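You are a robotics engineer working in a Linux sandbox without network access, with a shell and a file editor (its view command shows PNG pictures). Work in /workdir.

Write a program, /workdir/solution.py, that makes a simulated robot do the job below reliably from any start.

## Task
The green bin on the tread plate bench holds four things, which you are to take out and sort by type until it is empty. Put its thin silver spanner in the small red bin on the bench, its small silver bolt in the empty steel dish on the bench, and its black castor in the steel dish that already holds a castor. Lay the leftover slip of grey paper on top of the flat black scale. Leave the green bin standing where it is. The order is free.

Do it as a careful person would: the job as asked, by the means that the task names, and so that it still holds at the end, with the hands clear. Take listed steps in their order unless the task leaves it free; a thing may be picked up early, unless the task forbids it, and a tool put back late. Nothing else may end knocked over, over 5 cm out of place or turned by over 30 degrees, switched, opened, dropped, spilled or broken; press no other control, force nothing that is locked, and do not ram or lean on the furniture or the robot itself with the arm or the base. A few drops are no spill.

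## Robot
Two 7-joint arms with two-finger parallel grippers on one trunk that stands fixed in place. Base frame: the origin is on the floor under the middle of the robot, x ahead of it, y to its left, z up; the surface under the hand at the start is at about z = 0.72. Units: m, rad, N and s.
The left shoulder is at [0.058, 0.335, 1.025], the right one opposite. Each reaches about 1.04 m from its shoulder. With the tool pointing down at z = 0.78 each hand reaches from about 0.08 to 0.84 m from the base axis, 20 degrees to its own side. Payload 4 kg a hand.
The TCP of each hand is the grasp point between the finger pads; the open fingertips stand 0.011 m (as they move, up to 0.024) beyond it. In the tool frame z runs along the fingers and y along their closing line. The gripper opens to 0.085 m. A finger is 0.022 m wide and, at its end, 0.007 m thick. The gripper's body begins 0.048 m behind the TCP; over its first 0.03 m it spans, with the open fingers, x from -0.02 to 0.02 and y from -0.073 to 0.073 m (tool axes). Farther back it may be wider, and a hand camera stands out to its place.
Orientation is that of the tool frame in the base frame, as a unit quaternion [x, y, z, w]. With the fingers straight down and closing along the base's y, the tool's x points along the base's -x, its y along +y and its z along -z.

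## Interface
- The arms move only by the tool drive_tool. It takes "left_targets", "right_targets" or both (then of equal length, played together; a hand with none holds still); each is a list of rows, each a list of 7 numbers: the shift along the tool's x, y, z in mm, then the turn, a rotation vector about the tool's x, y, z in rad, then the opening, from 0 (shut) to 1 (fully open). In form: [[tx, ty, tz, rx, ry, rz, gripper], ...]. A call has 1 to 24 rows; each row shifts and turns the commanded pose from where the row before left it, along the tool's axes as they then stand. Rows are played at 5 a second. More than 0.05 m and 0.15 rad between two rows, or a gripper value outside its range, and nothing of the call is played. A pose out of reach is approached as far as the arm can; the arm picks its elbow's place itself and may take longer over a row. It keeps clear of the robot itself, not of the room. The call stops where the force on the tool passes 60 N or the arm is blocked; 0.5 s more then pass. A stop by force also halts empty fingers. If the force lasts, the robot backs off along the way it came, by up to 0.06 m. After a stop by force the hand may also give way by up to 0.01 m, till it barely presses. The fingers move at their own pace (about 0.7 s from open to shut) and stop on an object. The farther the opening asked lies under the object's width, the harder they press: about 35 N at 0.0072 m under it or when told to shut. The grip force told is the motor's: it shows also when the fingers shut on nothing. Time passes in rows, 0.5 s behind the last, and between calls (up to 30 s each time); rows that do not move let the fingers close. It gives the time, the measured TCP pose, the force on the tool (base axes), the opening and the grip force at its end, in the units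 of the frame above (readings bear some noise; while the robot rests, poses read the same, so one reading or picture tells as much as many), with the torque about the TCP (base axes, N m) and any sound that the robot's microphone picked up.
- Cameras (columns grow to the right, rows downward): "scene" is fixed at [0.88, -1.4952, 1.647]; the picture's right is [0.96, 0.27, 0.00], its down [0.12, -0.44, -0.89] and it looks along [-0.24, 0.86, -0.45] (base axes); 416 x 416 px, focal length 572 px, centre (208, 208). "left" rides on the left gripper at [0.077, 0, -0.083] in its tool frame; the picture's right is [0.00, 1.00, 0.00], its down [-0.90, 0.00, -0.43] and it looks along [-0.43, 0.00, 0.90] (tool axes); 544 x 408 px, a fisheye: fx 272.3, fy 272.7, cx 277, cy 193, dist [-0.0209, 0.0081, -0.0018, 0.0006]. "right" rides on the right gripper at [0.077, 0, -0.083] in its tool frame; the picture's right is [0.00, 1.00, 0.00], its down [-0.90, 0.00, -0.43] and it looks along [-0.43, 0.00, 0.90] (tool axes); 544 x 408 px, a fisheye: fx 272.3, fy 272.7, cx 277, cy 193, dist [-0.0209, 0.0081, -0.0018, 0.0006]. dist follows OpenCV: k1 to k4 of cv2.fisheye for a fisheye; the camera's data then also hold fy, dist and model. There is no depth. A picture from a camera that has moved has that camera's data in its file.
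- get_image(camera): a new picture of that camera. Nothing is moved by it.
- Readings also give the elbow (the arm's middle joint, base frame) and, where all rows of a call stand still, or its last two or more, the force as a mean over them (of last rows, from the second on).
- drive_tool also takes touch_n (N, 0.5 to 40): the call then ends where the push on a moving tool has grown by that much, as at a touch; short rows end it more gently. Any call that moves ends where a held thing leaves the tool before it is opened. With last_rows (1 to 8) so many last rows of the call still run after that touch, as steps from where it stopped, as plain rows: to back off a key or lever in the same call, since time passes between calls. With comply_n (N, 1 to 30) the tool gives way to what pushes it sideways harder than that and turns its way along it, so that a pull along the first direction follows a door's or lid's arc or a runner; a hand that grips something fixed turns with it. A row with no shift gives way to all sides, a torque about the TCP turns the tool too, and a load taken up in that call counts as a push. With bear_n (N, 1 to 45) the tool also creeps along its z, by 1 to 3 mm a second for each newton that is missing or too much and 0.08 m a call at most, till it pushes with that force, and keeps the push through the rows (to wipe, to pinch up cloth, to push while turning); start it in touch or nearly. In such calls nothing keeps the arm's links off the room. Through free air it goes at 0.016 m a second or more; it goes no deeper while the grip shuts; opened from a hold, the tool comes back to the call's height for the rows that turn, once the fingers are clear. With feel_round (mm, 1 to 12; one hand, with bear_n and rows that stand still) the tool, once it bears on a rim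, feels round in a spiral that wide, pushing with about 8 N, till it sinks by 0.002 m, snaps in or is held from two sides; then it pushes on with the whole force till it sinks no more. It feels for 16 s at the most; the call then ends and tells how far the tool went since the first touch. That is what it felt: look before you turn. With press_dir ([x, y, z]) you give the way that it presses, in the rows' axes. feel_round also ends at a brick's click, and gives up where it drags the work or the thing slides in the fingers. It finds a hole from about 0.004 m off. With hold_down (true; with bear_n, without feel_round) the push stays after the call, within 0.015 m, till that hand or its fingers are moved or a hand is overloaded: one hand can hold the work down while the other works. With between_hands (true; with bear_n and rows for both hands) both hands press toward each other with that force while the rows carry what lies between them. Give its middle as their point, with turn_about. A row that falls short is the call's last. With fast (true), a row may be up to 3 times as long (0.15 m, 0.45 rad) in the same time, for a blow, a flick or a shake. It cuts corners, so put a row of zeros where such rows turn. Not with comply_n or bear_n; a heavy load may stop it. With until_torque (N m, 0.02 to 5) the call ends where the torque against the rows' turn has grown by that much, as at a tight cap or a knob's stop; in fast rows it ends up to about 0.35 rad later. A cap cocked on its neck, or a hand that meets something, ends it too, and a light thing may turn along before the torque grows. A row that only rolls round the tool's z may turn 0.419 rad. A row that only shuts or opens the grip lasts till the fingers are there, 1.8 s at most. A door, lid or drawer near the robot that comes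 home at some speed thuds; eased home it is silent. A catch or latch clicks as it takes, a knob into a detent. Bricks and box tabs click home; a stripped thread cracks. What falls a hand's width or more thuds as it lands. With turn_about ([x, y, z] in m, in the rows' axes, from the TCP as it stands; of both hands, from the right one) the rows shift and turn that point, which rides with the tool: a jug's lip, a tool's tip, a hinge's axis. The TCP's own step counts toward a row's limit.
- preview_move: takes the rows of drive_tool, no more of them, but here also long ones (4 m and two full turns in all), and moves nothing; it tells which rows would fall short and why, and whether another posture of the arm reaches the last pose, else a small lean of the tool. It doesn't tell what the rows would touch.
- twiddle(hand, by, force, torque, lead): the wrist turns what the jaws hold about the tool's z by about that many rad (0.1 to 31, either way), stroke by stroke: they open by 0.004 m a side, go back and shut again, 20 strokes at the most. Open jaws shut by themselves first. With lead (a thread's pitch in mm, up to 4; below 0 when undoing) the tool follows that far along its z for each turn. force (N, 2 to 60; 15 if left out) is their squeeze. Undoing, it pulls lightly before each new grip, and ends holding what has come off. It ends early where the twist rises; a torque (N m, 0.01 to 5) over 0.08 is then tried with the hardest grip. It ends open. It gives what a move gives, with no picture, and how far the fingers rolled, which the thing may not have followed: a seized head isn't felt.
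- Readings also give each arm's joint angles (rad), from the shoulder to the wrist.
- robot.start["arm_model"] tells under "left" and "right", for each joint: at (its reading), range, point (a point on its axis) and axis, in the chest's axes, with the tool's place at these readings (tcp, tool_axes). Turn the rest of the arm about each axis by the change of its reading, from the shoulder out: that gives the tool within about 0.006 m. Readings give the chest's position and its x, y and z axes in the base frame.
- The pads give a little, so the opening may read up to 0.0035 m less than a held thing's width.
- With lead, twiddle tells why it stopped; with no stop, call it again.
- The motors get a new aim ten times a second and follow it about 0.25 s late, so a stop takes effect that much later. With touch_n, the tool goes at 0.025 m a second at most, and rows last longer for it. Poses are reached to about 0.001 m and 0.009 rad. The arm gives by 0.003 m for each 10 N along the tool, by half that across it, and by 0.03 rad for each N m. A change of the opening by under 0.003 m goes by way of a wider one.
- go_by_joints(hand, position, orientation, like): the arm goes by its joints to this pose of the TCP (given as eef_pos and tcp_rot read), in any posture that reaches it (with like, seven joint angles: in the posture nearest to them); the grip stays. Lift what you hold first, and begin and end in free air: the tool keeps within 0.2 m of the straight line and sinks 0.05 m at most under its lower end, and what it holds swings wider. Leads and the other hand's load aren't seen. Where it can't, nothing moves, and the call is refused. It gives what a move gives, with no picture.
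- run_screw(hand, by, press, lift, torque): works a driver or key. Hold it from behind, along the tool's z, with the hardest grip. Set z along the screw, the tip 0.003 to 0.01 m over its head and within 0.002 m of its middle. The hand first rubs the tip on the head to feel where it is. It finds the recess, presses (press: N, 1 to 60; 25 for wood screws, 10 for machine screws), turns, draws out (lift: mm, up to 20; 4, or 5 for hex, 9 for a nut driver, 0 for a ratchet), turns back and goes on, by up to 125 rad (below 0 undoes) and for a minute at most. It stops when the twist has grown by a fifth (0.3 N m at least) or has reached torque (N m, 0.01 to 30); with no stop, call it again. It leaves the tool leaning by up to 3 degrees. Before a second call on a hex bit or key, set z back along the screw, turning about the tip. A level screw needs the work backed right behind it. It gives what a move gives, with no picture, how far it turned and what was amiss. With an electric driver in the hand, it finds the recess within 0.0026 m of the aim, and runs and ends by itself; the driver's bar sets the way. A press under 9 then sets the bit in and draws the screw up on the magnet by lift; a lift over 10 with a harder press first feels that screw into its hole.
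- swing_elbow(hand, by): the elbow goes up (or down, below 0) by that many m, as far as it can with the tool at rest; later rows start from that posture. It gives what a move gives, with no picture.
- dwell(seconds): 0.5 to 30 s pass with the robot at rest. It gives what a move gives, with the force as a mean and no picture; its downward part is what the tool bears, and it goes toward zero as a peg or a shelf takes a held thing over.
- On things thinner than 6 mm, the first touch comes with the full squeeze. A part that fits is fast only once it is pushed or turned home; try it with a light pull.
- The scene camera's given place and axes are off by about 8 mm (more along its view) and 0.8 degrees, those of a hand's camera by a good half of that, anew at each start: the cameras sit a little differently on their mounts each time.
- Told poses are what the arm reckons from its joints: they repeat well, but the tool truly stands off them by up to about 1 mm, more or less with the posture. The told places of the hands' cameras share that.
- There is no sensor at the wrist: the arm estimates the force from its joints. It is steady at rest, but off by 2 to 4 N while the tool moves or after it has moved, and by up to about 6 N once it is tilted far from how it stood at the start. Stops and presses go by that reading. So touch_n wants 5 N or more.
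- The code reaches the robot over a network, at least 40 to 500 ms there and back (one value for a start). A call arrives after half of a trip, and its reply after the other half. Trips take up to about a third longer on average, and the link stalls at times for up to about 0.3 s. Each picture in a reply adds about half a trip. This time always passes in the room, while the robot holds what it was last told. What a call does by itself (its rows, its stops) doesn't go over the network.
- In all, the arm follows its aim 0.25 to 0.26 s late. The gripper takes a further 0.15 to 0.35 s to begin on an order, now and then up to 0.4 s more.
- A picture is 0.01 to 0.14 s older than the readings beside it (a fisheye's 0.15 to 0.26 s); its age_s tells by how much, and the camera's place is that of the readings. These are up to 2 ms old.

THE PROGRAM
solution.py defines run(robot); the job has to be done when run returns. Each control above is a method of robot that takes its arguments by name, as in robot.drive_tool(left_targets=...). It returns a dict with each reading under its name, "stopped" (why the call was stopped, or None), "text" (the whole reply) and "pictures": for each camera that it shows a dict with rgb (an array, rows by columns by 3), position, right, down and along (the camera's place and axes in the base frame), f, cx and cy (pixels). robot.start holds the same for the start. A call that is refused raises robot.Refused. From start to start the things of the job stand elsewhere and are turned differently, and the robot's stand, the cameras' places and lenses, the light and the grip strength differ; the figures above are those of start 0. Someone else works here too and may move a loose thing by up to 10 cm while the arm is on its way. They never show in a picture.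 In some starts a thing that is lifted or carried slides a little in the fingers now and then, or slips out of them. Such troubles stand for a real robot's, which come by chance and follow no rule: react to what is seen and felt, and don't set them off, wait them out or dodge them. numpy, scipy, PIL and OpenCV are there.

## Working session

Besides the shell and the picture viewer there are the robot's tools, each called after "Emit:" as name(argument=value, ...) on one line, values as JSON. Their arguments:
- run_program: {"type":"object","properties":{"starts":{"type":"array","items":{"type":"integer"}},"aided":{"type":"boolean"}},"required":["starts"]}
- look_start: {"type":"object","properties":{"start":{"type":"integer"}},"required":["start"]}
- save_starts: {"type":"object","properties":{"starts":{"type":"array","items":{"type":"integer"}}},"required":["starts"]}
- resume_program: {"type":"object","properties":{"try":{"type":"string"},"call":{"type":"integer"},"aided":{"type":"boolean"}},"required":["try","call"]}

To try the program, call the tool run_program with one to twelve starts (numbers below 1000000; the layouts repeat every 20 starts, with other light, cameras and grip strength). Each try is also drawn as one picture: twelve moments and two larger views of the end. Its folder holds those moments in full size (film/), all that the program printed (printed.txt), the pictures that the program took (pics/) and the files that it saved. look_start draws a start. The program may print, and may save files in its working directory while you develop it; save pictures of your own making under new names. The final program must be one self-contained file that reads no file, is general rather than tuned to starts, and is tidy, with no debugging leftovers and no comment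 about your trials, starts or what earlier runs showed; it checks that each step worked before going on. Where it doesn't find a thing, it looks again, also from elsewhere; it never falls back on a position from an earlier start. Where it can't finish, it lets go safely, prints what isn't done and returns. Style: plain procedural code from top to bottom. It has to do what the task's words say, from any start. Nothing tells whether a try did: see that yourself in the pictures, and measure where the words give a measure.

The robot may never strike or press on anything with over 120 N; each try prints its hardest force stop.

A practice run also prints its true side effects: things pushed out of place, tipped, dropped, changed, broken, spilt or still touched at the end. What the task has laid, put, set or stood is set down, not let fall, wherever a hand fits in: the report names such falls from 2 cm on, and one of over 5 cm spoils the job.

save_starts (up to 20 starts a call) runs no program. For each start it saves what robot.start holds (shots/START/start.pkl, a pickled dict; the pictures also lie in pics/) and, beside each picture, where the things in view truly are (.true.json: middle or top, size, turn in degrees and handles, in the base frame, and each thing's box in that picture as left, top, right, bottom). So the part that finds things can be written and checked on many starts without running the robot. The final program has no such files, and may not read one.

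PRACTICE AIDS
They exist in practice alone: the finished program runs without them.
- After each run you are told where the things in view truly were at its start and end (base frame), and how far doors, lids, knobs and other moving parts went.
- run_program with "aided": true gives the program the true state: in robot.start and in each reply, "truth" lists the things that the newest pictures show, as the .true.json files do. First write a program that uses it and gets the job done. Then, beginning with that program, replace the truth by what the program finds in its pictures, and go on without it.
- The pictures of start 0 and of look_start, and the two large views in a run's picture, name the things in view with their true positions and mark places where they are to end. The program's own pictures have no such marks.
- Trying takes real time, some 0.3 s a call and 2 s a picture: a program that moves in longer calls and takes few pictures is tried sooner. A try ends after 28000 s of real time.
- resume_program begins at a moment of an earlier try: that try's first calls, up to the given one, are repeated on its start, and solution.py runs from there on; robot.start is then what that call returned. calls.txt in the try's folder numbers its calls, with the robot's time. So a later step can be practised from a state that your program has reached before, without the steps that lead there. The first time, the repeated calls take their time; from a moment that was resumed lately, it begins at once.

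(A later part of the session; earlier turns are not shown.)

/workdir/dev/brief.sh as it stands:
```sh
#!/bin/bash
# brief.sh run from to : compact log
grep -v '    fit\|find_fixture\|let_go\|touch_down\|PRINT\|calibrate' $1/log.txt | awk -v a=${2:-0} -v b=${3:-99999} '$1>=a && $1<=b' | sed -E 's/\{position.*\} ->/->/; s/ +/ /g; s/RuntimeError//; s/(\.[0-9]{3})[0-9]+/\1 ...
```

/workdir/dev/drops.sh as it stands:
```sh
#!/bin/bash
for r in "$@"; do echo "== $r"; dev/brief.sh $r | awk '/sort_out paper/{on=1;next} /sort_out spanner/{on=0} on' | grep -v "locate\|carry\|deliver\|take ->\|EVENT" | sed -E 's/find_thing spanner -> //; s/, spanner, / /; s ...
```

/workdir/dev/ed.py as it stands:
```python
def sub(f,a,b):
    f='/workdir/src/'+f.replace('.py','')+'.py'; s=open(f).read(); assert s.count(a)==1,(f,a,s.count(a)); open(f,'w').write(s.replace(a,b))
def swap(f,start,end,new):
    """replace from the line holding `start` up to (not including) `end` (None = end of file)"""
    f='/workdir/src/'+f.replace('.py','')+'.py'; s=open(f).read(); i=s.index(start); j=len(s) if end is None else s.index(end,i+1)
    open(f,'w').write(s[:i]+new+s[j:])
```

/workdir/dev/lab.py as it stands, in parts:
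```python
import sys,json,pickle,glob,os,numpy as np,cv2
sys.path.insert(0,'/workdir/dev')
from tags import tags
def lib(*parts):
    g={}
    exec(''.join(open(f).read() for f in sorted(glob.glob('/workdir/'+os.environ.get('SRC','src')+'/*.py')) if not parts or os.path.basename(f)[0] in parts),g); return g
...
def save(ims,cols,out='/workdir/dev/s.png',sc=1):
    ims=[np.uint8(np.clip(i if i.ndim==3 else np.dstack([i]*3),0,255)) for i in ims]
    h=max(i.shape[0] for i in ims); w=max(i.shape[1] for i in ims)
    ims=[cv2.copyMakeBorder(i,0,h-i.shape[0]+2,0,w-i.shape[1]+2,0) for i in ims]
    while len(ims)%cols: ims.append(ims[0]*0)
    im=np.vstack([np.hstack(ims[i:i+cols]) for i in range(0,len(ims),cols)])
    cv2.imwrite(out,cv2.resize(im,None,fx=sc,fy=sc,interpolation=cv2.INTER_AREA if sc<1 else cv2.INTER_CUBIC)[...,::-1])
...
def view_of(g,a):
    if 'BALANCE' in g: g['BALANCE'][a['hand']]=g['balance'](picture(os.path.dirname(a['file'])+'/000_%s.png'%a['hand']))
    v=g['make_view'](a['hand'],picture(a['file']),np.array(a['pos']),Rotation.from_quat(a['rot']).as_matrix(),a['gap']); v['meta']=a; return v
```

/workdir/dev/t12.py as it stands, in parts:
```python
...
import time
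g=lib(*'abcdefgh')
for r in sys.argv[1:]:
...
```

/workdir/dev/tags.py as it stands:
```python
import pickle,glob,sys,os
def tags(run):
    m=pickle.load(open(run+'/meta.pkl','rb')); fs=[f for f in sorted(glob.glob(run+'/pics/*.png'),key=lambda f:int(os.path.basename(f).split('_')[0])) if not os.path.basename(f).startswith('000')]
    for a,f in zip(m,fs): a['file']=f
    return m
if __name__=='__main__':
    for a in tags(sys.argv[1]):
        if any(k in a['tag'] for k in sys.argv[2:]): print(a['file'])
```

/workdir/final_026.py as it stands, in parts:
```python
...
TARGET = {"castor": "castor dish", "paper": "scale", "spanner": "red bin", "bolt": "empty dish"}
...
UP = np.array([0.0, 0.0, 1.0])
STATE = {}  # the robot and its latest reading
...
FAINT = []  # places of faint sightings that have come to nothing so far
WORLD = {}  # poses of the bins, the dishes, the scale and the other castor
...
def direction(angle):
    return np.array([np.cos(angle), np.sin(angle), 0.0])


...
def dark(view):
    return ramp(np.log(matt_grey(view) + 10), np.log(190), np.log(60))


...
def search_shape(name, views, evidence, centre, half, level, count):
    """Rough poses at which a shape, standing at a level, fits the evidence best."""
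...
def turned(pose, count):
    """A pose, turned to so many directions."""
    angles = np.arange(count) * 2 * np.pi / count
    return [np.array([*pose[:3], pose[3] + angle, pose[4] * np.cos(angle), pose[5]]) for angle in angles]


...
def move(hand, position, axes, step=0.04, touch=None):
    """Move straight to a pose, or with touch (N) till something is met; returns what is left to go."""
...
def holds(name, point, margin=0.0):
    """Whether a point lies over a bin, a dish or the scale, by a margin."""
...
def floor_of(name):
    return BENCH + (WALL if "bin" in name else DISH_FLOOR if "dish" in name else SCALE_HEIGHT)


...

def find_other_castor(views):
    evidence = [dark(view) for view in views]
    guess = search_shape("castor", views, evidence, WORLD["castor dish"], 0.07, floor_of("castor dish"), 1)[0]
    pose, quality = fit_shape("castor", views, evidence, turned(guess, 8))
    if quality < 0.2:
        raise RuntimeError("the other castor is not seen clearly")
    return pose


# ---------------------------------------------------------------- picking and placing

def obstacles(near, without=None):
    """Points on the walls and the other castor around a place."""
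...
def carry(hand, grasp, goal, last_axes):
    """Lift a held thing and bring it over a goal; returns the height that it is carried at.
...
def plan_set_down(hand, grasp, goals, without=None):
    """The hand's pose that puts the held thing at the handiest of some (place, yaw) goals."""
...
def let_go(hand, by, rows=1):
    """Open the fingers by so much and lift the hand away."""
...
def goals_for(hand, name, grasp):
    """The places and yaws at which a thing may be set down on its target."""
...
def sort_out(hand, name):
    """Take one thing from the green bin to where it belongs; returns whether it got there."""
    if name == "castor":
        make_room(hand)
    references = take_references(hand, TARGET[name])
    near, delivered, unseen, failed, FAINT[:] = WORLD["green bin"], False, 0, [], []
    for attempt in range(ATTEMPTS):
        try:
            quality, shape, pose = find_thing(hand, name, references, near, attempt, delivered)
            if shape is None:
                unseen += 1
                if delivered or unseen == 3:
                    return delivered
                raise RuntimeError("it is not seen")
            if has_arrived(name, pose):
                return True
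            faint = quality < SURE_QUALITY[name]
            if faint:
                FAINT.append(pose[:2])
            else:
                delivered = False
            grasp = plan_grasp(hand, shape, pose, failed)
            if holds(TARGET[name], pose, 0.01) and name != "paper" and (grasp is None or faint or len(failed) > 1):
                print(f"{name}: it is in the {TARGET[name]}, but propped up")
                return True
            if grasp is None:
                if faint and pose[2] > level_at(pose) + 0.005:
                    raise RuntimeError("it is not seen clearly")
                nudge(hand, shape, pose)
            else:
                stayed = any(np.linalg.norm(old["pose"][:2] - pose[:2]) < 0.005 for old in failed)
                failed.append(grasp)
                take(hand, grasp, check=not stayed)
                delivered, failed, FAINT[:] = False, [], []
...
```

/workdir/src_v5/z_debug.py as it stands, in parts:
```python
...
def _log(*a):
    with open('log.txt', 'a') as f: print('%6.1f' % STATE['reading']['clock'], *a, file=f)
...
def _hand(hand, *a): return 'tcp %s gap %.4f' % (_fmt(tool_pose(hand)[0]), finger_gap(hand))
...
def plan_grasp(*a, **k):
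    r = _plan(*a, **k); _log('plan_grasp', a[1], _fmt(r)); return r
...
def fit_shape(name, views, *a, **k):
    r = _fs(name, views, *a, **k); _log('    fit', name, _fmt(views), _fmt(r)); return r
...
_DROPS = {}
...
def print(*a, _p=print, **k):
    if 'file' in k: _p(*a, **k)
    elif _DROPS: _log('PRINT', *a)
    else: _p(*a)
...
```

```bash
cd /workdir
grep "fit castor <1[2-9]\|fit castor <2[0-3]" runs/027_start116/log.txt | cut -c1-150; cat dev/lab.py | head -50; python - <<'E'
import sys; sys.path.insert(0,'/workdir/dev')
from lab import *
g=lib(*'abcdefgh'); m=tags('runs/027_start116'); g['MOUNT'].update(m[12]['mount'])
ims=[]
for i in range(12,24):
    v=view_of(g,m[i]); p=g['project'](v,np.array([.755,.27,.76])).astype(int)
    im=np.pad(np.uint8(v['rgb']),((100,100),(100,100),(0,0)))[p[1]:p[1]+200,p[0]:p[0]+200].copy(); cv2.putText(im,str(i),(5,20),0,0.6,(255,255,0),2); ims.append(im)
save(ims,6,sc=1.3)
E
```

```text
 118.2     fit castor <12,13,14> ([0.75   0.2692 0.734  4.4937 0.     0.2188], 0.3379)
 156.2     fit castor <15,16,17> ([ 0.7791  0.2697  0.734   6.6613  0.     -0.3872], 0.2402)
 187.9     fit castor <18,19,20> ([ 0.7589  0.2708  0.734   4.0357  0.     -1.0921], 0.375)
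 224.0     fit castor <21,22,23> ([ 0.7782  0.2633  0.734  10.2902  0.      0.5643], 0.3116)
import sys,json,pickle,glob,os,numpy as np,cv2
sys.path.insert(0,'/workdir/dev')
from tags import tags
def lib(*parts):
    g={}
    exec(''.join(open(f).read() for f in sorted(glob.glob('/workdir/'+os.environ.get('SRC','src')+'/*.py')) if not parts or os.path.basename(f)[0] in parts),g); return g
def picture(f):
    c=json.load(open(f[:-4]+'.json')); c['rgb']=cv2.imread(f)[...,::-1].copy(); return c
def save(ims,cols,out='/workdir/dev/s.png',sc=1):
    ims=[np.uint8(np.clip(i if i.ndim==3 else np.dstack([i]*3),0,255)) for i in ims]
    h=max(i.shape[0] for i in ims); w=max(i.shape[1] for i in ims)
    ims=[cv2.copyMakeBorder(i,0,h-i.shape[0]+2,0,w-i.shape[1]+2,0) for i in ims]
    while len(ims)%cols: ims.append(ims[0]*0)
    im=np.vstack([np.hstack(ims[i:i+cols]) for i in range(0,len(ims),cols)])
    cv2.imwrite(out,cv2.resize(im,None,fx=sc,fy=sc,interpolation=cv2.INTER_AREA if sc<1 else cv2.INTER_CUBIC)[...,::-1])
STARTS=(1,2,3,4,5,6,7,9,10,11,17,19)
from scipy.spatial.transform import Rotation
def view_of(g,a):
    if 'BALANCE' in g: g['BALANCE'][a['hand']]=g['balance'](picture(os.path.dirname(a['file'])+'/000_%s.png'%a['hand']))
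    v=g['make_view'](a['hand'],picture(a['file']),np.array(a['pos']),Rotation.from_quat(a['rot']).as_matrix(),a['gap']); v['meta']=a; return v
```

View /workdir/dev/s.png

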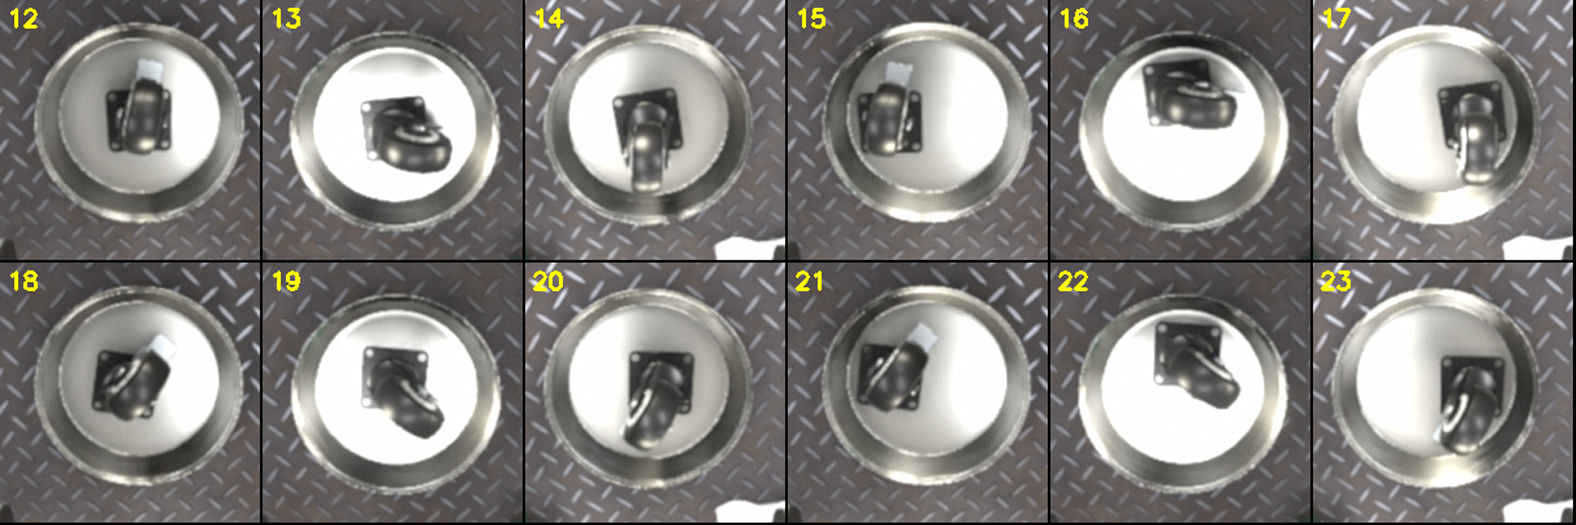

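```bash
cd /workdir && cat > dev/t13.py <<'E'
import sys; sys.path.insert(0,'/workdir/dev')
from lab import *
cv2.setNumThreads(1)
g=lib(*'abcdefgh')
for run in sys.argv[1:]:
    m=tags(run); ids=[i for i,a in enumerate(m) if 'make_room' in a['tag'] and a['tag'].startswith('look_around')]
    if len(ids)<6: continue
    g['MOUNT'].update(m[ids[0]]['mount']); out=[run[5:]]
    for k in (0,3):
        A=[view_of(g,m[i]) for i in ids[k:k+3]]; ev=[g['dark'](v) for v in A]
        gu=g['search_shape']('castor',A,ev,m[ids[3]]['world']['castor dish'],.07,.734,1)[0]
        p,q=g['fit_shape']('castor',A,ev,g['turned'](gu,8)); out.append('free %.2f %4.0f %4.0f'%(q,np.degrees(p[3])%360,np.degrees(p[3]+p[5])%90))
        if k: 
            p2,q2=g['fit_shape']('castor',A,ev,[np.array([*gu[:3],*first[3:]])]); out.append('known %.2f %4.0f %4.0f d%.1f'%(q2,np.degrees(p2[3])%360,np.degrees(p2[3]+p2[5])%90,1000*np.linalg.norm(p[:2]-p2[:2])))
            out.append('n%d'%(len(ids)//3))
            out.append('ODD' if abs(np.degrees(first[3])%360-257)>8 or abs(np.degrees(p[3])%360-257)>12 or abs(np.degrees(p2[3])%360-257)>12 else '')
        first=p
    print(' | '.join(out),flush=True)
E
nproc; ls -d runs/0{18,19,20,21,22,23,24,25,27}_start* | xargs -P 6 -n 4 python dev/t13.py 2>&1 > /tmp/t13.txt; wc -l /tmp/t13.txt; grep -v "n2 | $" /tmp/t13.txt; sort -t'|' -k4 /tmp/t13.txt | head -5;  sort -t'|' -k2 /tmp/t13.txt | head -4
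```

```text
2
54 /tmp/t13.txt
027_start116 | free 0.34  257    0 | free 0.24   22   89 | known 0.28  257   90 d0.8 | n4 | ODD
027_start116 | free 0.34  257    0 | free 0.24   22   89 | known 0.28  257   90 d0.8 | n4 | ODD
024_start718 | free 0.35  258    1 | free 0.29  257    2 | known 0.29  256    2 d0.1 | n2 | 
021_start708 | free 0.35  259    0 | free 0.28  257    0 | known 0.29  257    0 d0.2 | n2 | 
021_start709 | free 0.36  257   90 | free 0.29  256    0 | known 0.29  257   90 d0.1 | n2 | 
024_start719 | free 0.42  259    0 | free 0.29  259   90 | known 0.29  258   89 d0.4 | n2 | 
027_start116 | free 0.34  257    0 | free 0.24   22   89 | known 0.28  257   90 d0.8 | n4 | ODD
021_start710 | free 0.34  258    1 | free 0.30  258    2 | known 0.30  258    2 d0.1 | n2 | 
024_start718 | free 0.35  258    1 | free 0.29  257    2 | known 0.29  256    2 d0.1 | n2 | 
021_start708 | free 0.35  259    0 | free 0.28  257    0 | known 0.29  257    0 d0.2 | n2 | 
```

```bash
cd /workdir && cp -r src src_v6 && python - <<'E'
import sys; sys.path.insert(0,'dev')
from ed import *
swap('f_find','def find_other_castor',None,'''def find_other_castor(views):
    """The pose of the castor in the dish; once seen, it is also tried with the heading that it had."""
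    evidence = [dark(view) for view in views]
    guess = search_shape("castor", views, evidence, WORLD["castor dish"], 0.07, floor_of("castor dish"), 1)[0]
    fits = [fit_shape("castor", views, evidence, turned(guess, 8))]
    if "other castor" in WORLD:
        fits.append(fit_shape("castor", views, evidence, [np.array([*guess[:3], *WORLD["other castor"][3:]])]))
    pose, quality = max(fits, key=lambda fit: fit[1])
    if quality < 0.2:
        raise RuntimeError("the other castor is not seen clearly")
    return pose
''')
sub('h_job','''    near, delivered, unseen, failed, FAINT[:] = WORLD["green bin"], False, 0, [], []
''','''    near, delivered, unseen, propped, failed, FAINT[:] = WORLD["green bin"], False, 0, 0, [], []
''')
sub('h_job','''            grasp = plan_grasp(hand, shape, pose, failed)
            if holds(TARGET[name], pose, 0.01) and name != "paper" and (grasp is None or faint or len(failed) > 1):
                print(f"{name}: it is in the {TARGET[name]}, but propped up")
                return True
''','''            if name != "paper" and holds(TARGET[name], pose, 0.01):
                propped += 1
                if faint or propped > 2:
                    print(f"{name}: it is in the {TARGET[name]}, but propped up")
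                    return True
            grasp = plan_grasp(hand, shape, pose, failed)
''')
open('src/z_debug.py','a').write('''_LIP = [0]
_deliver2 = deliver
def deliver(hand, name, grasp):
    if name != 'spanner' or _LIP[0] <= 0: return _deliver2(hand, name, grasp)
    _LIP[0] -= 1; _DROPS['x'] = 0
    rng = np.random.default_rng(int(STATE['reading']['clock'] * 1000)); t = WORLD['red bin']
    off = rng.uniform(.025, .05) * direction(t[3] - np.pi / 2) + rng.uniform(-.02, .02) * direction(t[3]); a = rng.uniform(-.3, .3)
    position, axes = plan_set_down(hand, grasp, [(p + off, y + a) for p, y in goals_for(hand, name, grasp)])
    h = carry(hand, grasp, position, axes); move(hand, (*position[:2], h), axes); move(hand, position + UP * .075, axes, step=.01, touch=5)
    let_go(hand, .008); _log('DROPPED', 'spanner', _hand(hand)); raise RuntimeError('test drop')
''')
E
dev/build.sh "_LIP[0] = 1"
```

```text
(no output)
```

Emit:
run_program(starts=[116,117,123,125,128,130], aided=true)

```text
start 116: the program ran to its end; ended at 682 s after 256 calls; force stops 0; side effects: none; picture: runs/028_start116/film.png
truly, at the start (base frame, m): bare castor middle [0.476, 0.001, 0.726], turned -89.0 degrees; steel parts dish middle [0.75, 0.27, 0.741], turned -90.0 degrees; spanner middle [0.55, -0.025, 0.728], turned -90.0 degrees; small red spares bin middle [0.494, -0.421, 0.77], turned -4.0 degrees; castor bolt middle [0.485, -0.076, 0.728], turned -90.0 degrees; steel parts dish middle [0.52, -0.22, 0.741], turned -90.0 degrees; paper scrap middle [0.505, 0.09, 0.724], its own corners [[0.513, 0.16, 0.724], [0.439, 0.066, 0.724], [0.498, 0.019, 0.724], [0.572, 0.114, 0.724]], 100% lying open; kitchen scale middle [0.487, 0.338, 0.729], turned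 79.0 degrees; large green spares bin middle [0.505, 0.02, 0.79], turned 0.0 degrees; bare castor wheel middle [0.476, -0.013, 0.765], turned to -0.5 degrees (shut 0.0, open 360.0); bare castor fork middle [0.476, -0.004, 0.746], turned to -1.3 degrees (shut 0.0, open 360.0); kitchen scale tare button middle [0.582, 0.375, 0.739], slid to -0.0 (shut 0.0, open 0.002); far brake castor wheel middle [0.747, 0.256, 0.775], turned to 0.1 degrees (shut 0.0, open 360.0); far brake castor pedal middle [0.743, 0.236, 0.746], turned to -0.0 degrees (shut 0.0, open 24.0); far brake castor fork middle [0.749, 0.265, 0.756], turned to -12.6 degrees (shut 0.0, open 360.0); far brake castor middle [0.75, 0.27, 0.736], turned -90.0 degrees
truly, at the end (base frame, m): bare castor middle [0.721, 0.272, 0.736], turned -90.0 degrees; steel parts dish middle [0.75, 0.27, 0.741], turned -90.0 degrees; spanner middle [0.503, -0.426, 0.728], turned -92.0 degrees; small red spares bin middle [0.494, -0.421, 0.77], turned -4.0 degrees; castor bolt middle [0.519, -0.221, 0.738], turned -97.0 degrees; steel parts dish middle [0.52, -0.22, 0.741], turned -90.0 degrees; paper scrap middle [0.466, 0.34, 0.741], its own corners [[0.403, 0.313, 0.738], [0.509, 0.295, 0.738], [0.523, 0.368, 0.741], [0.417, 0.387, 0.738]], 95% lying open; kitchen scale middle [0.487, 0.338, 0.729], turned 79.0 degrees; kitchen scale tare button middle [0.582, 0.375, 0.739], slid to -0.0 (shut 0.0, open 0.002); bagged castor middle [0.7, -0.472, 0.745], turned 90.0 degrees; castor wheel middle [0.696, -0.367, 0.736], turned to -0.4 degrees (shut 0.0, open 360.0); full polythene bag middle [0.713, -0.468, 0.74]; castor fork middle [0.719, -0.467, 0.74], turned to -1.5 degrees (shut 0.0, open 360.0); castor fork middle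 [0.714, -0.358, 0.74], turned to -2.6 degrees (shut 0.0, open 360.0); front-row full polythene bag second from the right middle [0.723, -0.356, 0.74]; castor out of the front-row bag second from the ri middle [0.733, -0.352, 0.745], turned -89.0 degrees
truly, parts that move: bare castor wheel turns from 0 (shut) to 360 (open) degrees: -0.5 at the start, -2.3 to -0.1 on the way, -0.1 at the end; bare castor fork turns from 0 (shut) to 360 (open) degrees: -1.3 at the start, -2.5 to -1.3 on the way, -1.7 at the end; kitchen scale tare button slides from 0 (shut) to 2 (open) mm: -0 at the start, -0 to -0 on the way, -0 at the end; far brake castor wheel turns from 0 (shut) to 360 (open) degrees: 0.1 at the start, 0.1 to 0.1 on the way, 0.1 at the end; far brake castor pedal turns from 0 (shut) to 24 (open) degrees: -0 at the start, -0 to -0 on the way, -0 at the end; far brake castor fork turns from 0 (shut) to 360 (open) degrees: -12.6 at the start, -12.7 to -12.3 on the way, -12.3 at the end; castor wheel turns from 0 (shut) to 360 (open) degrees: -0.4 at the start, -0.4 to -0 on the way, -0.4 at the end; castor fork turns from 0 (shut) to 360 (open) degrees: -1.5 at the start, -1.5 to -1.5 on the way, -1.5 at the end

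start 117: the program ran to its end; ended at 639 s after 257 calls; force stops 0; side effects: none; picture: runs/028_start117/film.png
truly, at the start (base frame, m): bare castor middle [0.426, 0.051, 0.726], turned -89.0 degrees; steel parts dish middle [0.7, 0.32, 0.741], turned -90.0 degrees; spanner middle [0.5, 0.025, 0.728], turned -90.0 degrees; small red spares bin middle [0.454, -0.406, 0.77], turned -68.0 degrees; castor bolt middle [0.435, -0.026, 0.728], turned -90.0 degrees; steel parts dish middle [0.47, -0.17, 0.741], turned -90.0 degrees; paper scrap middle [0.455, 0.14, 0.724], its own corners [[0.463, 0.21, 0.724], [0.389, 0.116, 0.724], [0.448, 0.07, 0.724], [0.522, 0.164, 0.724]], 100% lying open; kitchen scale middle [0.503, 0.42, 0.729], turned -173.0 degrees; bare castor wheel middle [0.426, 0.037, 0.765], turned to -0.5 degrees (shut 0.0, open 360.0); large green spares bin middle [0.455, 0.07, 0.79], turned 0.0 degrees; bare castor fork middle [0.426, 0.046, 0.746], turned to -1.3 degrees (shut 0.0, open 360.0); frontmost empty polythene bag of the heap middle [0.708, -0.107, 0.777]; bagged castor middle [0.66, -0.045, 0.745], turned -5.0 degrees; full polythene bag middle [0.664, -0.061, 0.74]; castor fork middle [0.663, -0.065, 0.74], turned to -1.2 degrees (shut 0.0, open 360.0); castor wheel middle [0.67, -0.084, 0.736], turned to -0.0 degrees (shut 0.0, open 360.0)
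truly, at the end (base frame, m): bare castor middle [0.671, 0.321, 0.736], turned -91.0 degrees; steel parts dish middle [0.7, 0.32, 0.741], turned -90.0 degrees; spanner middle [0.437, -0.412, 0.728], turned 174.0 degrees; small red spares bin middle [0.453, -0.406, 0.77], turned -68.0 degrees; castor bolt middle [0.47, -0.171, 0.738], turned -92.0 degrees; steel parts dish middle [0.47, -0.17, 0.741], turned -90.0 degrees; paper scrap middle [0.504, 0.423, 0.742], its own corners [[0.461, 0.475, 0.738], [0.473, 0.368, 0.738], [0.548, 0.376, 0.739], [0.535, 0.483, 0.738]], 95% lying open; kitchen scale middle [0.503, 0.42, 0.729], turned -173.0 degrees; kitchen scale tare button middle [0.439, 0.499, 0.739], slid to -0.0 (shut 0.0, open 0.002); bagged castor middle [0.65, -0.422, 0.745], turned 90.0 degrees; bare castor wheel middle [0.671, 0.307, 0.775], turned to -1.8 degrees (shut 0.0, open 360.0); full polythene bag middle [0.663, -0.418, 0.74]; castor fork middle [0.669, -0.417, 0.74], turned to -1.5 degrees (shut 0.0, open 360.0); castor wheel middle [0.646, -0.317, 0.736], turned to -0.4 degrees (shut 0.0, open 360.0); bare castor fork middle [0.671, 0.316, 0.756], turned to -0.7 degrees (shut 0.0, open 360.0); castor wheel middle [0.688, -0.408, 0.736], turned to -0.1 degrees (shut 0.0, open 360.0)
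truly, parts that move: bare castor wheel turns from 0 (shut) to 360 (open) degrees: -0.5 at the start, -1.8 to -0.5 on the way, -1.8 at the end; bare castor fork turns from 0 (shut) to 360 (open) degrees: -1.3 at the start, -1.3 to -0.6 on the way, -0.7 at the end; castor fork turns from 0 (shut) to 360 (open) degrees: -1.2 at the start, -2.6 to -1.2 on the way, -1.5 at the end; castor wheel turns from 0 (shut) to 360 (open) degrees: -0 at the start, -0.4 to -0 on the way, -0 at the end; kitchen scale tare button slides from 0 (shut) to 2 (open) mm: -0 at the start, -0 to -0 on the way, -0 at the end; far brake castor wheel turns from 0 (shut) to 360 (open) degrees: 0.1 at the start, 0.1 to 0.2 on the way, 0.1 at the end; castor fork turns from 0 (shut) to 360 (open) degrees: -1.5 at the start, -1.5 to -1.5 on the way, -1.5 at the end; castor wheel turns from 0 (shut) to 360 (open) degrees: -0.4 at the start, -0.4 to -0.4 on the way, -0.4 at the end

start 123: the program ran to its end; ended at 682 s after 253 calls; force stops 0; side effects: none; picture: runs/028_start123/film.png
truly, at the start (base frame, m): bare castor middle [0.476, 0.051, 0.726], turned -89.0 degrees; steel parts dish middle [0.75, 0.32, 0.741], turned -90.0 degrees; spanner middle [0.55, 0.025, 0.728], turned -90.0 degrees; small red spares bin middle [0.486, -0.425, 0.77], turned 123.0 degrees; castor bolt middle [0.485, -0.026, 0.728], turned -90.0 degrees; steel parts dish middle [0.52, -0.17, 0.741], turned -90.0 degrees; paper scrap middle [0.505, 0.14, 0.724], its own corners [[0.513, 0.21, 0.724], [0.439, 0.116, 0.724], [0.498, 0.069, 0.724], [0.572, 0.164, 0.724]], 100% lying open; kitchen scale middle [0.484, 0.379, 0.729], turned -95.0 degrees; large green spares bin middle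 [0.505, 0.07, 0.79], turned 0.0 degrees; kitchen scale tare button middle [0.393, 0.332, 0.739], slid to -0.0 (shut 0.0, open 0.002); bare castor wheel middle [0.476, 0.037, 0.765], turned to -0.5 degrees (shut 0.0, open 360.0); bare castor fork middle [0.476, 0.046, 0.746], turned to -1.3 degrees (shut 0.0, open 360.0); far brake castor wheel middle [0.747, 0.306, 0.775], turned to 0.1 degrees (shut 0.0, open 360.0); far brake castor pedal middle [0.743, 0.286, 0.746], turned to -0.0 degrees (shut 0.0, open 24.0); far brake castor fork middle [0.749, 0.315, 0.756], turned to -12.6 degrees (shut 0.0, open 360.0); far brake castor middle [0.75, 0.32, 0.736], turned -90.0 degrees
truly, at the end (base frame, m): bare castor middle [0.721, 0.321, 0.736], turned -90.0 degrees; steel parts dish middle [0.75, 0.32, 0.741], turned -90.0 degrees; spanner middle [0.488, -0.425, 0.728], turned -148.0 degrees; small red spares bin middle [0.486, -0.425, 0.77], turned 123.0 degrees; castor bolt middle [0.522, -0.171, 0.738], turned -88.0 degrees; steel parts dish middle [0.52, -0.17, 0.741], turned -90.0 degrees; paper scrap middle [0.493, 0.373, 0.742], its own corners [[0.435, 0.338, 0.743], [0.54, 0.334, 0.739], [0.547, 0.407, 0.749], [0.439, 0.413, 0.738]], 92% lying open; kitchen scale middle [0.484, 0.379, 0.729], turned -95.0 degrees; kitchen scale tare button middle [0.393, 0.332, 0.739], slid to -0.0 (shut 0.0, open 0.002); bagged castor middle [0.7, -0.422, 0.745], turned 90.0 degrees; bare castor wheel middle [0.721, 0.307, 0.775], turned to -4.6 degrees (shut 0.0, open 360.0); full polythene bag middle [0.713, -0.418, 0.74]; castor fork middle [0.719, -0.417, 0.74], turned to -1.5 degrees (shut 0.0, open 360.0); castor wheel middle [0.696, -0.317, 0.736], turned to -0.4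 degrees (shut 0.0, open 360.0); bare castor fork middle [0.721, 0.316, 0.756], turned to -2.5 degrees (shut 0.0, open 360.0); castor fork middle [0.714, -0.308, 0.74], turned to -2.6 degrees (shut 0.0, open 360.0)
truly, parts that move: kitchen scale tare button slides from 0 (shut) to 2 (open) mm: -0 at the start, -0 to -0 on the way, -0 at the end; bare castor wheel turns from 0 (shut) to 360 (open) degrees: -0.5 at the start, -4.6 to -0.5 on the way, -4.6 at the end; bare castor fork turns from 0 (shut) to 360 (open) degrees: -1.3 at the start, -3.6 to -1.3 on the way, -2.5 at the end; far brake castor wheel turns from 0 (shut) to 360 (open) degrees: 0.1 at the start, 0.1 to 0.1 on the way, 0.1 at the end; far brake castor pedal turns from 0 (shut) to 24 (open) degrees: -0 at the start, -0 to -0 on the way, -0 at the end; far brake castor fork turns from 0 (shut) to 360 (open) degrees: -12.6 at the start, -12.6 to -11.3 on the way, -11.7 at the end; castor fork turns from 0 (shut) to 360 (open) degrees: -1.5 at the start, -1.5 to -1.5 on the way, -1.5 at the end; castor wheel turns from 0 (shut) to 360 (open) degrees: -0.4 at the start, -0.4 to -0.4 on the way, -0.4 at the end

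start 125: the program ran to its end; ended at 642 s after 244 calls; force stops 0; side effects: none; picture: runs/028_start125/film.png
truly, at the start (base frame, m): bare castor middle [0.476, 0.051, 0.726], turned -89.0 degrees; steel parts dish middle [0.75, 0.32, 0.741], turned -90.0 degrees; spanner middle [0.55, 0.025, 0.728], turned -90.0 degrees; small red spares bin middle [0.511, -0.415, 0.77], turned 93.0 degrees; castor bolt middle [0.485, -0.026, 0.728], turned -90.0 degrees; steel parts dish middle [0.52, -0.17, 0.741], turned -90.0 degrees; paper scrap middle [0.505, 0.14, 0.724], its own corners [[0.513, 0.21, 0.724], [0.439, 0.116, 0.724], [0.498, 0.069, 0.724], [0.572, 0.164, 0.724]], 100% lying open; kitchen scale middle [0.51, 0.461, 0.729], turned 94.0 degrees; bare castor wheel middle [0.476, 0.037, 0.765], turned to -0.5 degrees (shut 0.0, open 360.0); bare castor fork middle [0.476, 0.046, 0.746], turned to -1.3 degrees (shut 0.0, open 360.0); large green spares bin middle [0.505, 0.07, 0.79], turned 0.0 degrees; bagged castor middle [0.71, -0.045, 0.745], turned -5.0 degrees; full polythene bag middle [0.714, -0.061, 0.74]; castor fork middle [0.713, -0.065, 0.74], turned to -1.2 degrees (shut 0.0, open 360.0); far brake castor wheel middle [0.747, 0.306, 0.775], turned to 0.1 degrees (shut 0.0, open 360.0); frontmost empty polythene bag of the heap middle [0.758, -0.107, 0.777]
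truly, at the end (base frame, m): bare castor middle [0.72, 0.321, 0.736], turned -92.0 degrees; steel parts dish middle [0.75, 0.32, 0.741], turned -90.0 degrees; spanner middle [0.525, -0.404, 0.728], turned -156.0 degrees; small red spares bin middle [0.511, -0.415, 0.77], turned 93.0 degrees; castor bolt middle [0.52, -0.171, 0.738], turned -97.0 degrees; steel parts dish middle [0.52, -0.17, 0.741], turned -90.0 degrees; paper scrap middle [0.491, 0.46, 0.742], its own corners [[0.437, 0.419, 0.738], [0.544, 0.426, 0.738], [0.54, 0.5, 0.738], [0.432, 0.494, 0.738]], 96% lying open; kitchen scale middle [0.51, 0.461, 0.729], turned 94.0 degrees; kitchen scale tare button middle [0.592, 0.522, 0.739], slid to -0.0 (shut 0.0, open 0.002); bagged castor middle [0.7, -0.422, 0.745], turned 90.0 degrees; bare castor wheel middle [0.719, 0.307, 0.775], turned to -1.2 degrees (shut 0.0, open 360.0); full polythene bag middle [0.713, -0.418, 0.74]; castor fork middle [0.719, -0.417, 0.74], turned to -1.5 degrees (shut 0.0, open 360.0); castor wheel middle [0.696, -0.317, 0.736], turned to -0.4 degrees (shut 0.0, open 360.0); bare castor fork middle [0.72, 0.316, 0.756], turned to -2.3 degrees (shut 0.0, open 360.0); castor fork middle [0.714, -0.308, 0.74], turned to -2.6 degrees (shut 0.0, open 360.0)
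truly, parts that move: bare castor wheel turns from 0 (shut) to 360 (open) degrees: -0.5 at the start, -1.2 to -0.5 on the way, -1.2 at the end; bare castor fork turns from 0 (shut) to 360 (open) degrees: -1.3 at the start, -2.7 to -1.3 on the way, -2.3 at the end; castor fork turns from 0 (shut) to 360 (open) degrees: -1.2 at the start, -1.9 to -1.2 on the way, -1.2 at the end; far brake castor wheel turns from 0 (shut) to 360 (open) degrees: 0.1 at the start, 0 to 0.1 on the way, 0 at the end; kitchen scale tare button slides from 0 (shut) to 2 (open) mm: -0 at the start, -0 to -0 on the way, -0 at the end; castor fork turns from 0 (shut) to 360 (open) degrees: -1.5 at the start, -1.5 to -1.5 on the way, -1.5 at the end; castor wheel turns from 0 (shut) to 360 (open) degrees: -0.4 at the start, -0.4 to -0.4 on the way, -0.4 at the end; castor fork turns from 0 (shut) to 360 (open) degrees: -2.6 at the start, -2.6 to -2.6 on the way, -2.6 at the end

start 128: the program ran to its end; ended at 580 s after 243 calls; force stops 0; side effects: none; picture: runs/028_start128/film.png
truly, at the start (base frame, m): bare castor middle [0.476, 0.101, 0.726], turned -89.0 degrees; steel parts dish middle [0.75, 0.37, 0.741], turned -90.0 degrees; spanner middle [0.55, 0.075, 0.728], turned -90.0 degrees; small red spares bin middle [0.513, -0.327, 0.77], turned -135.0 degrees; castor bolt middle [0.485, 0.024, 0.728], turned -90.0 degrees; steel parts dish middle [0.52, -0.12, 0.741], turned -90.0 degrees; paper scrap middle [0.505, 0.19, 0.724], its own corners [[0.513, 0.26, 0.724], [0.439, 0.166, 0.724], [0.498, 0.12, 0.724], [0.572, 0.214, 0.724]], 100% lying open; kitchen scale middle [0.481, 0.437, 0.729], turned 145.0 degrees; large green spares bin middle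 [0.505, 0.12, 0.79], turned 0.0 degrees; bare castor wheel middle [0.476, 0.087, 0.765], turned to -0.5 degrees (shut 0.0, open 360.0); bare castor fork middle [0.476, 0.096, 0.746], turned to -1.3 degrees (shut 0.0, open 360.0); far brake castor wheel middle [0.747, 0.356, 0.775], turned to 0.1 degrees (shut 0.0, open 360.0); kitchen scale tare button middle [0.485, 0.539, 0.739], slid to -0.0 (shut 0.0, open 0.002); far brake castor pedal middle [0.743, 0.337, 0.746], turned to -0.0 degrees (shut 0.0, open 24.0); far brake castor fork middle [0.749, 0.365, 0.756], turned to -12.6 degrees (shut 0.0, open 360.0); castor wheel middle [0.72, 0.128, 0.736], turned to -0.1 degrees (shut 0.0, open 360.0)
truly, at the end (base frame, m): bare castor middle [0.721, 0.372, 0.736], turned -93.0 degrees; steel parts dish middle [0.75, 0.37, 0.741], turned -90.0 degrees; spanner middle [0.495, -0.317, 0.728], turned 168.0 degrees; small red spares bin middle [0.513, -0.327, 0.77], turned -135.0 degrees; castor bolt middle [0.518, -0.122, 0.738], turned -94.0 degrees; steel parts dish middle [0.52, -0.12, 0.741], turned -90.0 degrees; paper scrap middle [0.474, 0.428, 0.742], its own corners [[0.476, 0.496, 0.738], [0.414, 0.407, 0.738], [0.476, 0.365, 0.738], [0.538, 0.453, 0.738]], 97% lying open; kitchen scale middle [0.481, 0.437, 0.729], turned 145.0 degrees; kitchen scale tare button middle [0.485, 0.539, 0.739], slid to -0.0 (shut 0.0, open 0.002); bare castor wheel middle [0.72, 0.358, 0.775], turned to -0.6 degrees (shut 0.0, open 360.0); bagged castor middle [0.7, -0.372, 0.745], turned 90.0 degrees; bare castor fork middle [0.72, 0.367, 0.756], turned to -1.9 degrees (shut 0.0, open 360.0); large green spares bin middle [0.505, 0.12, 0.79], turned 0.0 degrees; near brake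 castor middle [0.667, -0.617, 0.745], turned 30.0 degrees; full polythene bag middle [0.713, -0.368, 0.74]; castor fork middle [0.72, -0.367, 0.74], turned to -1.5 degrees (shut 0.0, open 360.0)
truly, parts that move: bare castor wheel turns from 0 (shut) to 360 (open) degrees: -0.5 at the start, -2.5 to -0.5 on the way, -0.6 at the end; bare castor fork turns from 0 (shut) to 360 (open) degrees: -1.3 at the start, -1.9 to -1.2 on the way, -1.9 at the end; far brake castor wheel turns from 0 (shut) to 360 (open) degrees: 0.1 at the start, 0 to 0.1 on the way, 0 at the end; kitchen scale tare button slides from 0 (shut) to 2 (open) mm: -0 at the start, -0 to -0 on the way, -0 at the end; far brake castor pedal turns from 0 (shut) to 24 (open) degrees: -0 at the start, -0 to -0 on the way, -0 at the end; far brake castor fork turns from 0 (shut) to 360 (open) degrees: -12.6 at the start, -12.6 to -9.7 on the way, -9.7 at the end; castor wheel turns from 0 (shut) to 360 (open) degrees: -0.1 at the start, -0.4 to -0 on the way, -0.1 at the end; castor fork turns from 0 (shut) to 360 (open) degrees: -1.5 at the start, -1.9 to -1.2 on the way, -1.5 at the end

start 130: the program ran to its end; ended at 631 s after 255 calls; force stops 0; side effects: none; picture: runs/028_start130/film.png
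truly, at the start (base frame, m): bare castor middle [0.476, 0.001, 0.726], turned -89.0 degrees; steel parts dish middle [0.75, 0.27, 0.741], turned -90.0 degrees; spanner middle [0.55, -0.025, 0.728], turned -90.0 degrees; small red spares bin middle [0.491, -0.492, 0.77], turned -15.0 degrees; castor bolt middle [0.485, -0.076, 0.728], turned -90.0 degrees; steel parts dish middle [0.52, -0.22, 0.741], turned -90.0 degrees; paper scrap middle [0.505, 0.09, 0.724], its own corners [[0.513, 0.16, 0.724], [0.439, 0.066, 0.724], [0.498, 0.019, 0.724], [0.572, 0.114, 0.724]], 100% lying open; kitchen scale middle [0.475, 0.37, 0.729], turned 161.0 degrees; bare castor wheel middle [0.476, -0.013, 0.765], turned to -0.5 degrees (shut 0.0, open 360.0); large green spares bin middle [0.505, 0.02, 0.79], turned 0.0 degrees; bare castor fork middle [0.476, -0.004, 0.746], turned to -1.3 degrees (shut 0.0, open 360.0)
truly, at the end (base frame, m): bare castor middle [0.72, 0.272, 0.736], turned -94.0 degrees; steel parts dish middle [0.75, 0.27, 0.741], turned -90.0 degrees; spanner middle [0.495, -0.506, 0.728], turned -120.0 degrees; small red spares bin middle [0.491, -0.492, 0.77], turned -15.0 degrees; castor bolt middle [0.523, -0.222, 0.738], turned -95.0 degrees; steel parts dish middle [0.52, -0.22, 0.741], turned -90.0 degrees; paper scrap middle [0.472, 0.366, 0.742], its own corners [[0.455, 0.431, 0.738], [0.421, 0.329, 0.738], [0.492, 0.306, 0.738], [0.526, 0.407, 0.738]], 96% lying open; kitchen scale middle [0.475, 0.37, 0.729], turned 161.0 degrees; kitchen scale tare button middle [0.452, 0.469, 0.739], slid to -0.0 (shut 0.0, open 0.002); bagged castor middle [0.7, -0.472, 0.745], turned 90.0 degrees; castor wheel middle [0.696, -0.367, 0.736], turned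 to -0.4 degrees (shut 0.0, open 360.0); full polythene bag middle [0.713, -0.468, 0.74]; castor fork middle [0.719, -0.467, 0.74], turned to -1.5 degrees (shut 0.0, open 360.0); castor fork middle [0.714, -0.358, 0.74], turned to -2.6 degrees (shut 0.0, open 360.0); front-row full polythene bag second from the right middle [0.723, -0.356, 0.74]; bare castor wheel middle [0.719, 0.258, 0.775], turned to -5.3 degrees (shut 0.0, open 360.0)
truly, parts that move: bare castor wheel turns from 0 (shut) to 360 (open) degrees: -0.5 at the start, -5.3 to -0.5 on the way, -5.3 at the end; bare castor fork turns from 0 (shut) to 360 (open) degrees: -1.3 at the start, -1.3 to -0.8 on the way, -1 at the end; kitchen scale tare button slides from 0 (shut) to 2 (open) mm: -0 at the start, -0 to -0 on the way, -0 at the end; castor wheel turns from 0 (shut) to 360 (open) degrees: -0.4 at the start, -0.4 to -0 on the way, -0.4 at the end; castor fork turns from 0 (shut) to 360 (open) degrees: -1.5 at the start, -1.5 to -1.5 on the way, -1.5 at the end; castor fork turns from 0 (shut) to 360 (open) degrees: -2.6 at the start, -2.6 to -2.6 on the way, -2.6 at the end; far brake castor wheel turns from 0 (shut) to 360 (open) degrees: 0.1 at the start, 0.1 to 0.1 on the way, 0.1 at the end; far brake castor fork turns from 0 (shut) to 360 (open) degrees: -12.6 at the start, -13.4 to -12.6 on the way, -12.6 at the end
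```

```bash
cd /workdir && cat src/[a-h]*.py > solution.py && cp solution.py final_029.py && python -c "import solution" && awk 'length>120{print FNR}' solution.py; diff final_026.py solution.py | grep -c '^[<>]'; dev/drops.sh runs/028_start* | grep "nudge\|==\|tilt [1-9][0-9]\b\|tilt 1[0-6][0-9]" | cut -c1-110
```

```text
16
== runs/028_start116
 521.9 (.690 [.475 -.475 .754 4.366 -.368]) T [.478, -.472, .756] yaw -11.0 tilt 20
 546.7 measure [6.193 -0. 3.545] now [.493 -.429 .882] T [.494, -.433, .89] yaw -94.0 tilt 17
== runs/028_start117
 476.2 (.679 [.409 -.433 .752 3.142 -.340]) T [.414, -.434, .755] yaw -179.0 tilt 19
 501.7 nudge spanner -> None tcp [.439 -.404 .920]
 511.4 (.668 [.410 -.432 .752 3.137 -.326]) T [.417, -.433, .755] yaw -179.0 tilt 19
 537.2 nudge spanner -> None tcp [.441 -.403 .92 ]
== runs/028_start123
 528.7 (.713 [.521 -.399 .753 4.060 .319]) T [.519, -.401, .754] yaw -127.0 tilt 19
== runs/028_start125
 508.2 (.635 [.550 -.386 .751 .391 -.323]) T [.54, -.39, .753] yaw -158.0 tilt 162
 534.8 nudge spanner -> None tcp [.518 -.416 .920]
== runs/028_start128
 448.9 (.678 [.483 -.306 .749 2.775 -.298]) T [.486, -.307, .753] yaw 16.0 tilt 18
 477.0 nudge spanner -> None tcp [.513 -.335 .920]
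== runs/028_start130
 462.7 (.686 [.474 -.537 .750 4.269 -.385]) T [.478, -.533, .755] yaw -116.0 tilt 18
 49.7 nudge spanner -> None tcp [.490 -.497 .918]
 50.9 (.657 [.484 -.525 .749 4.203 -.328]) T [.486, -.524, .753] yaw -119.0 tilt 17
 525.9 nudge spanner -> None tcp [.500 -.487 .921]
```

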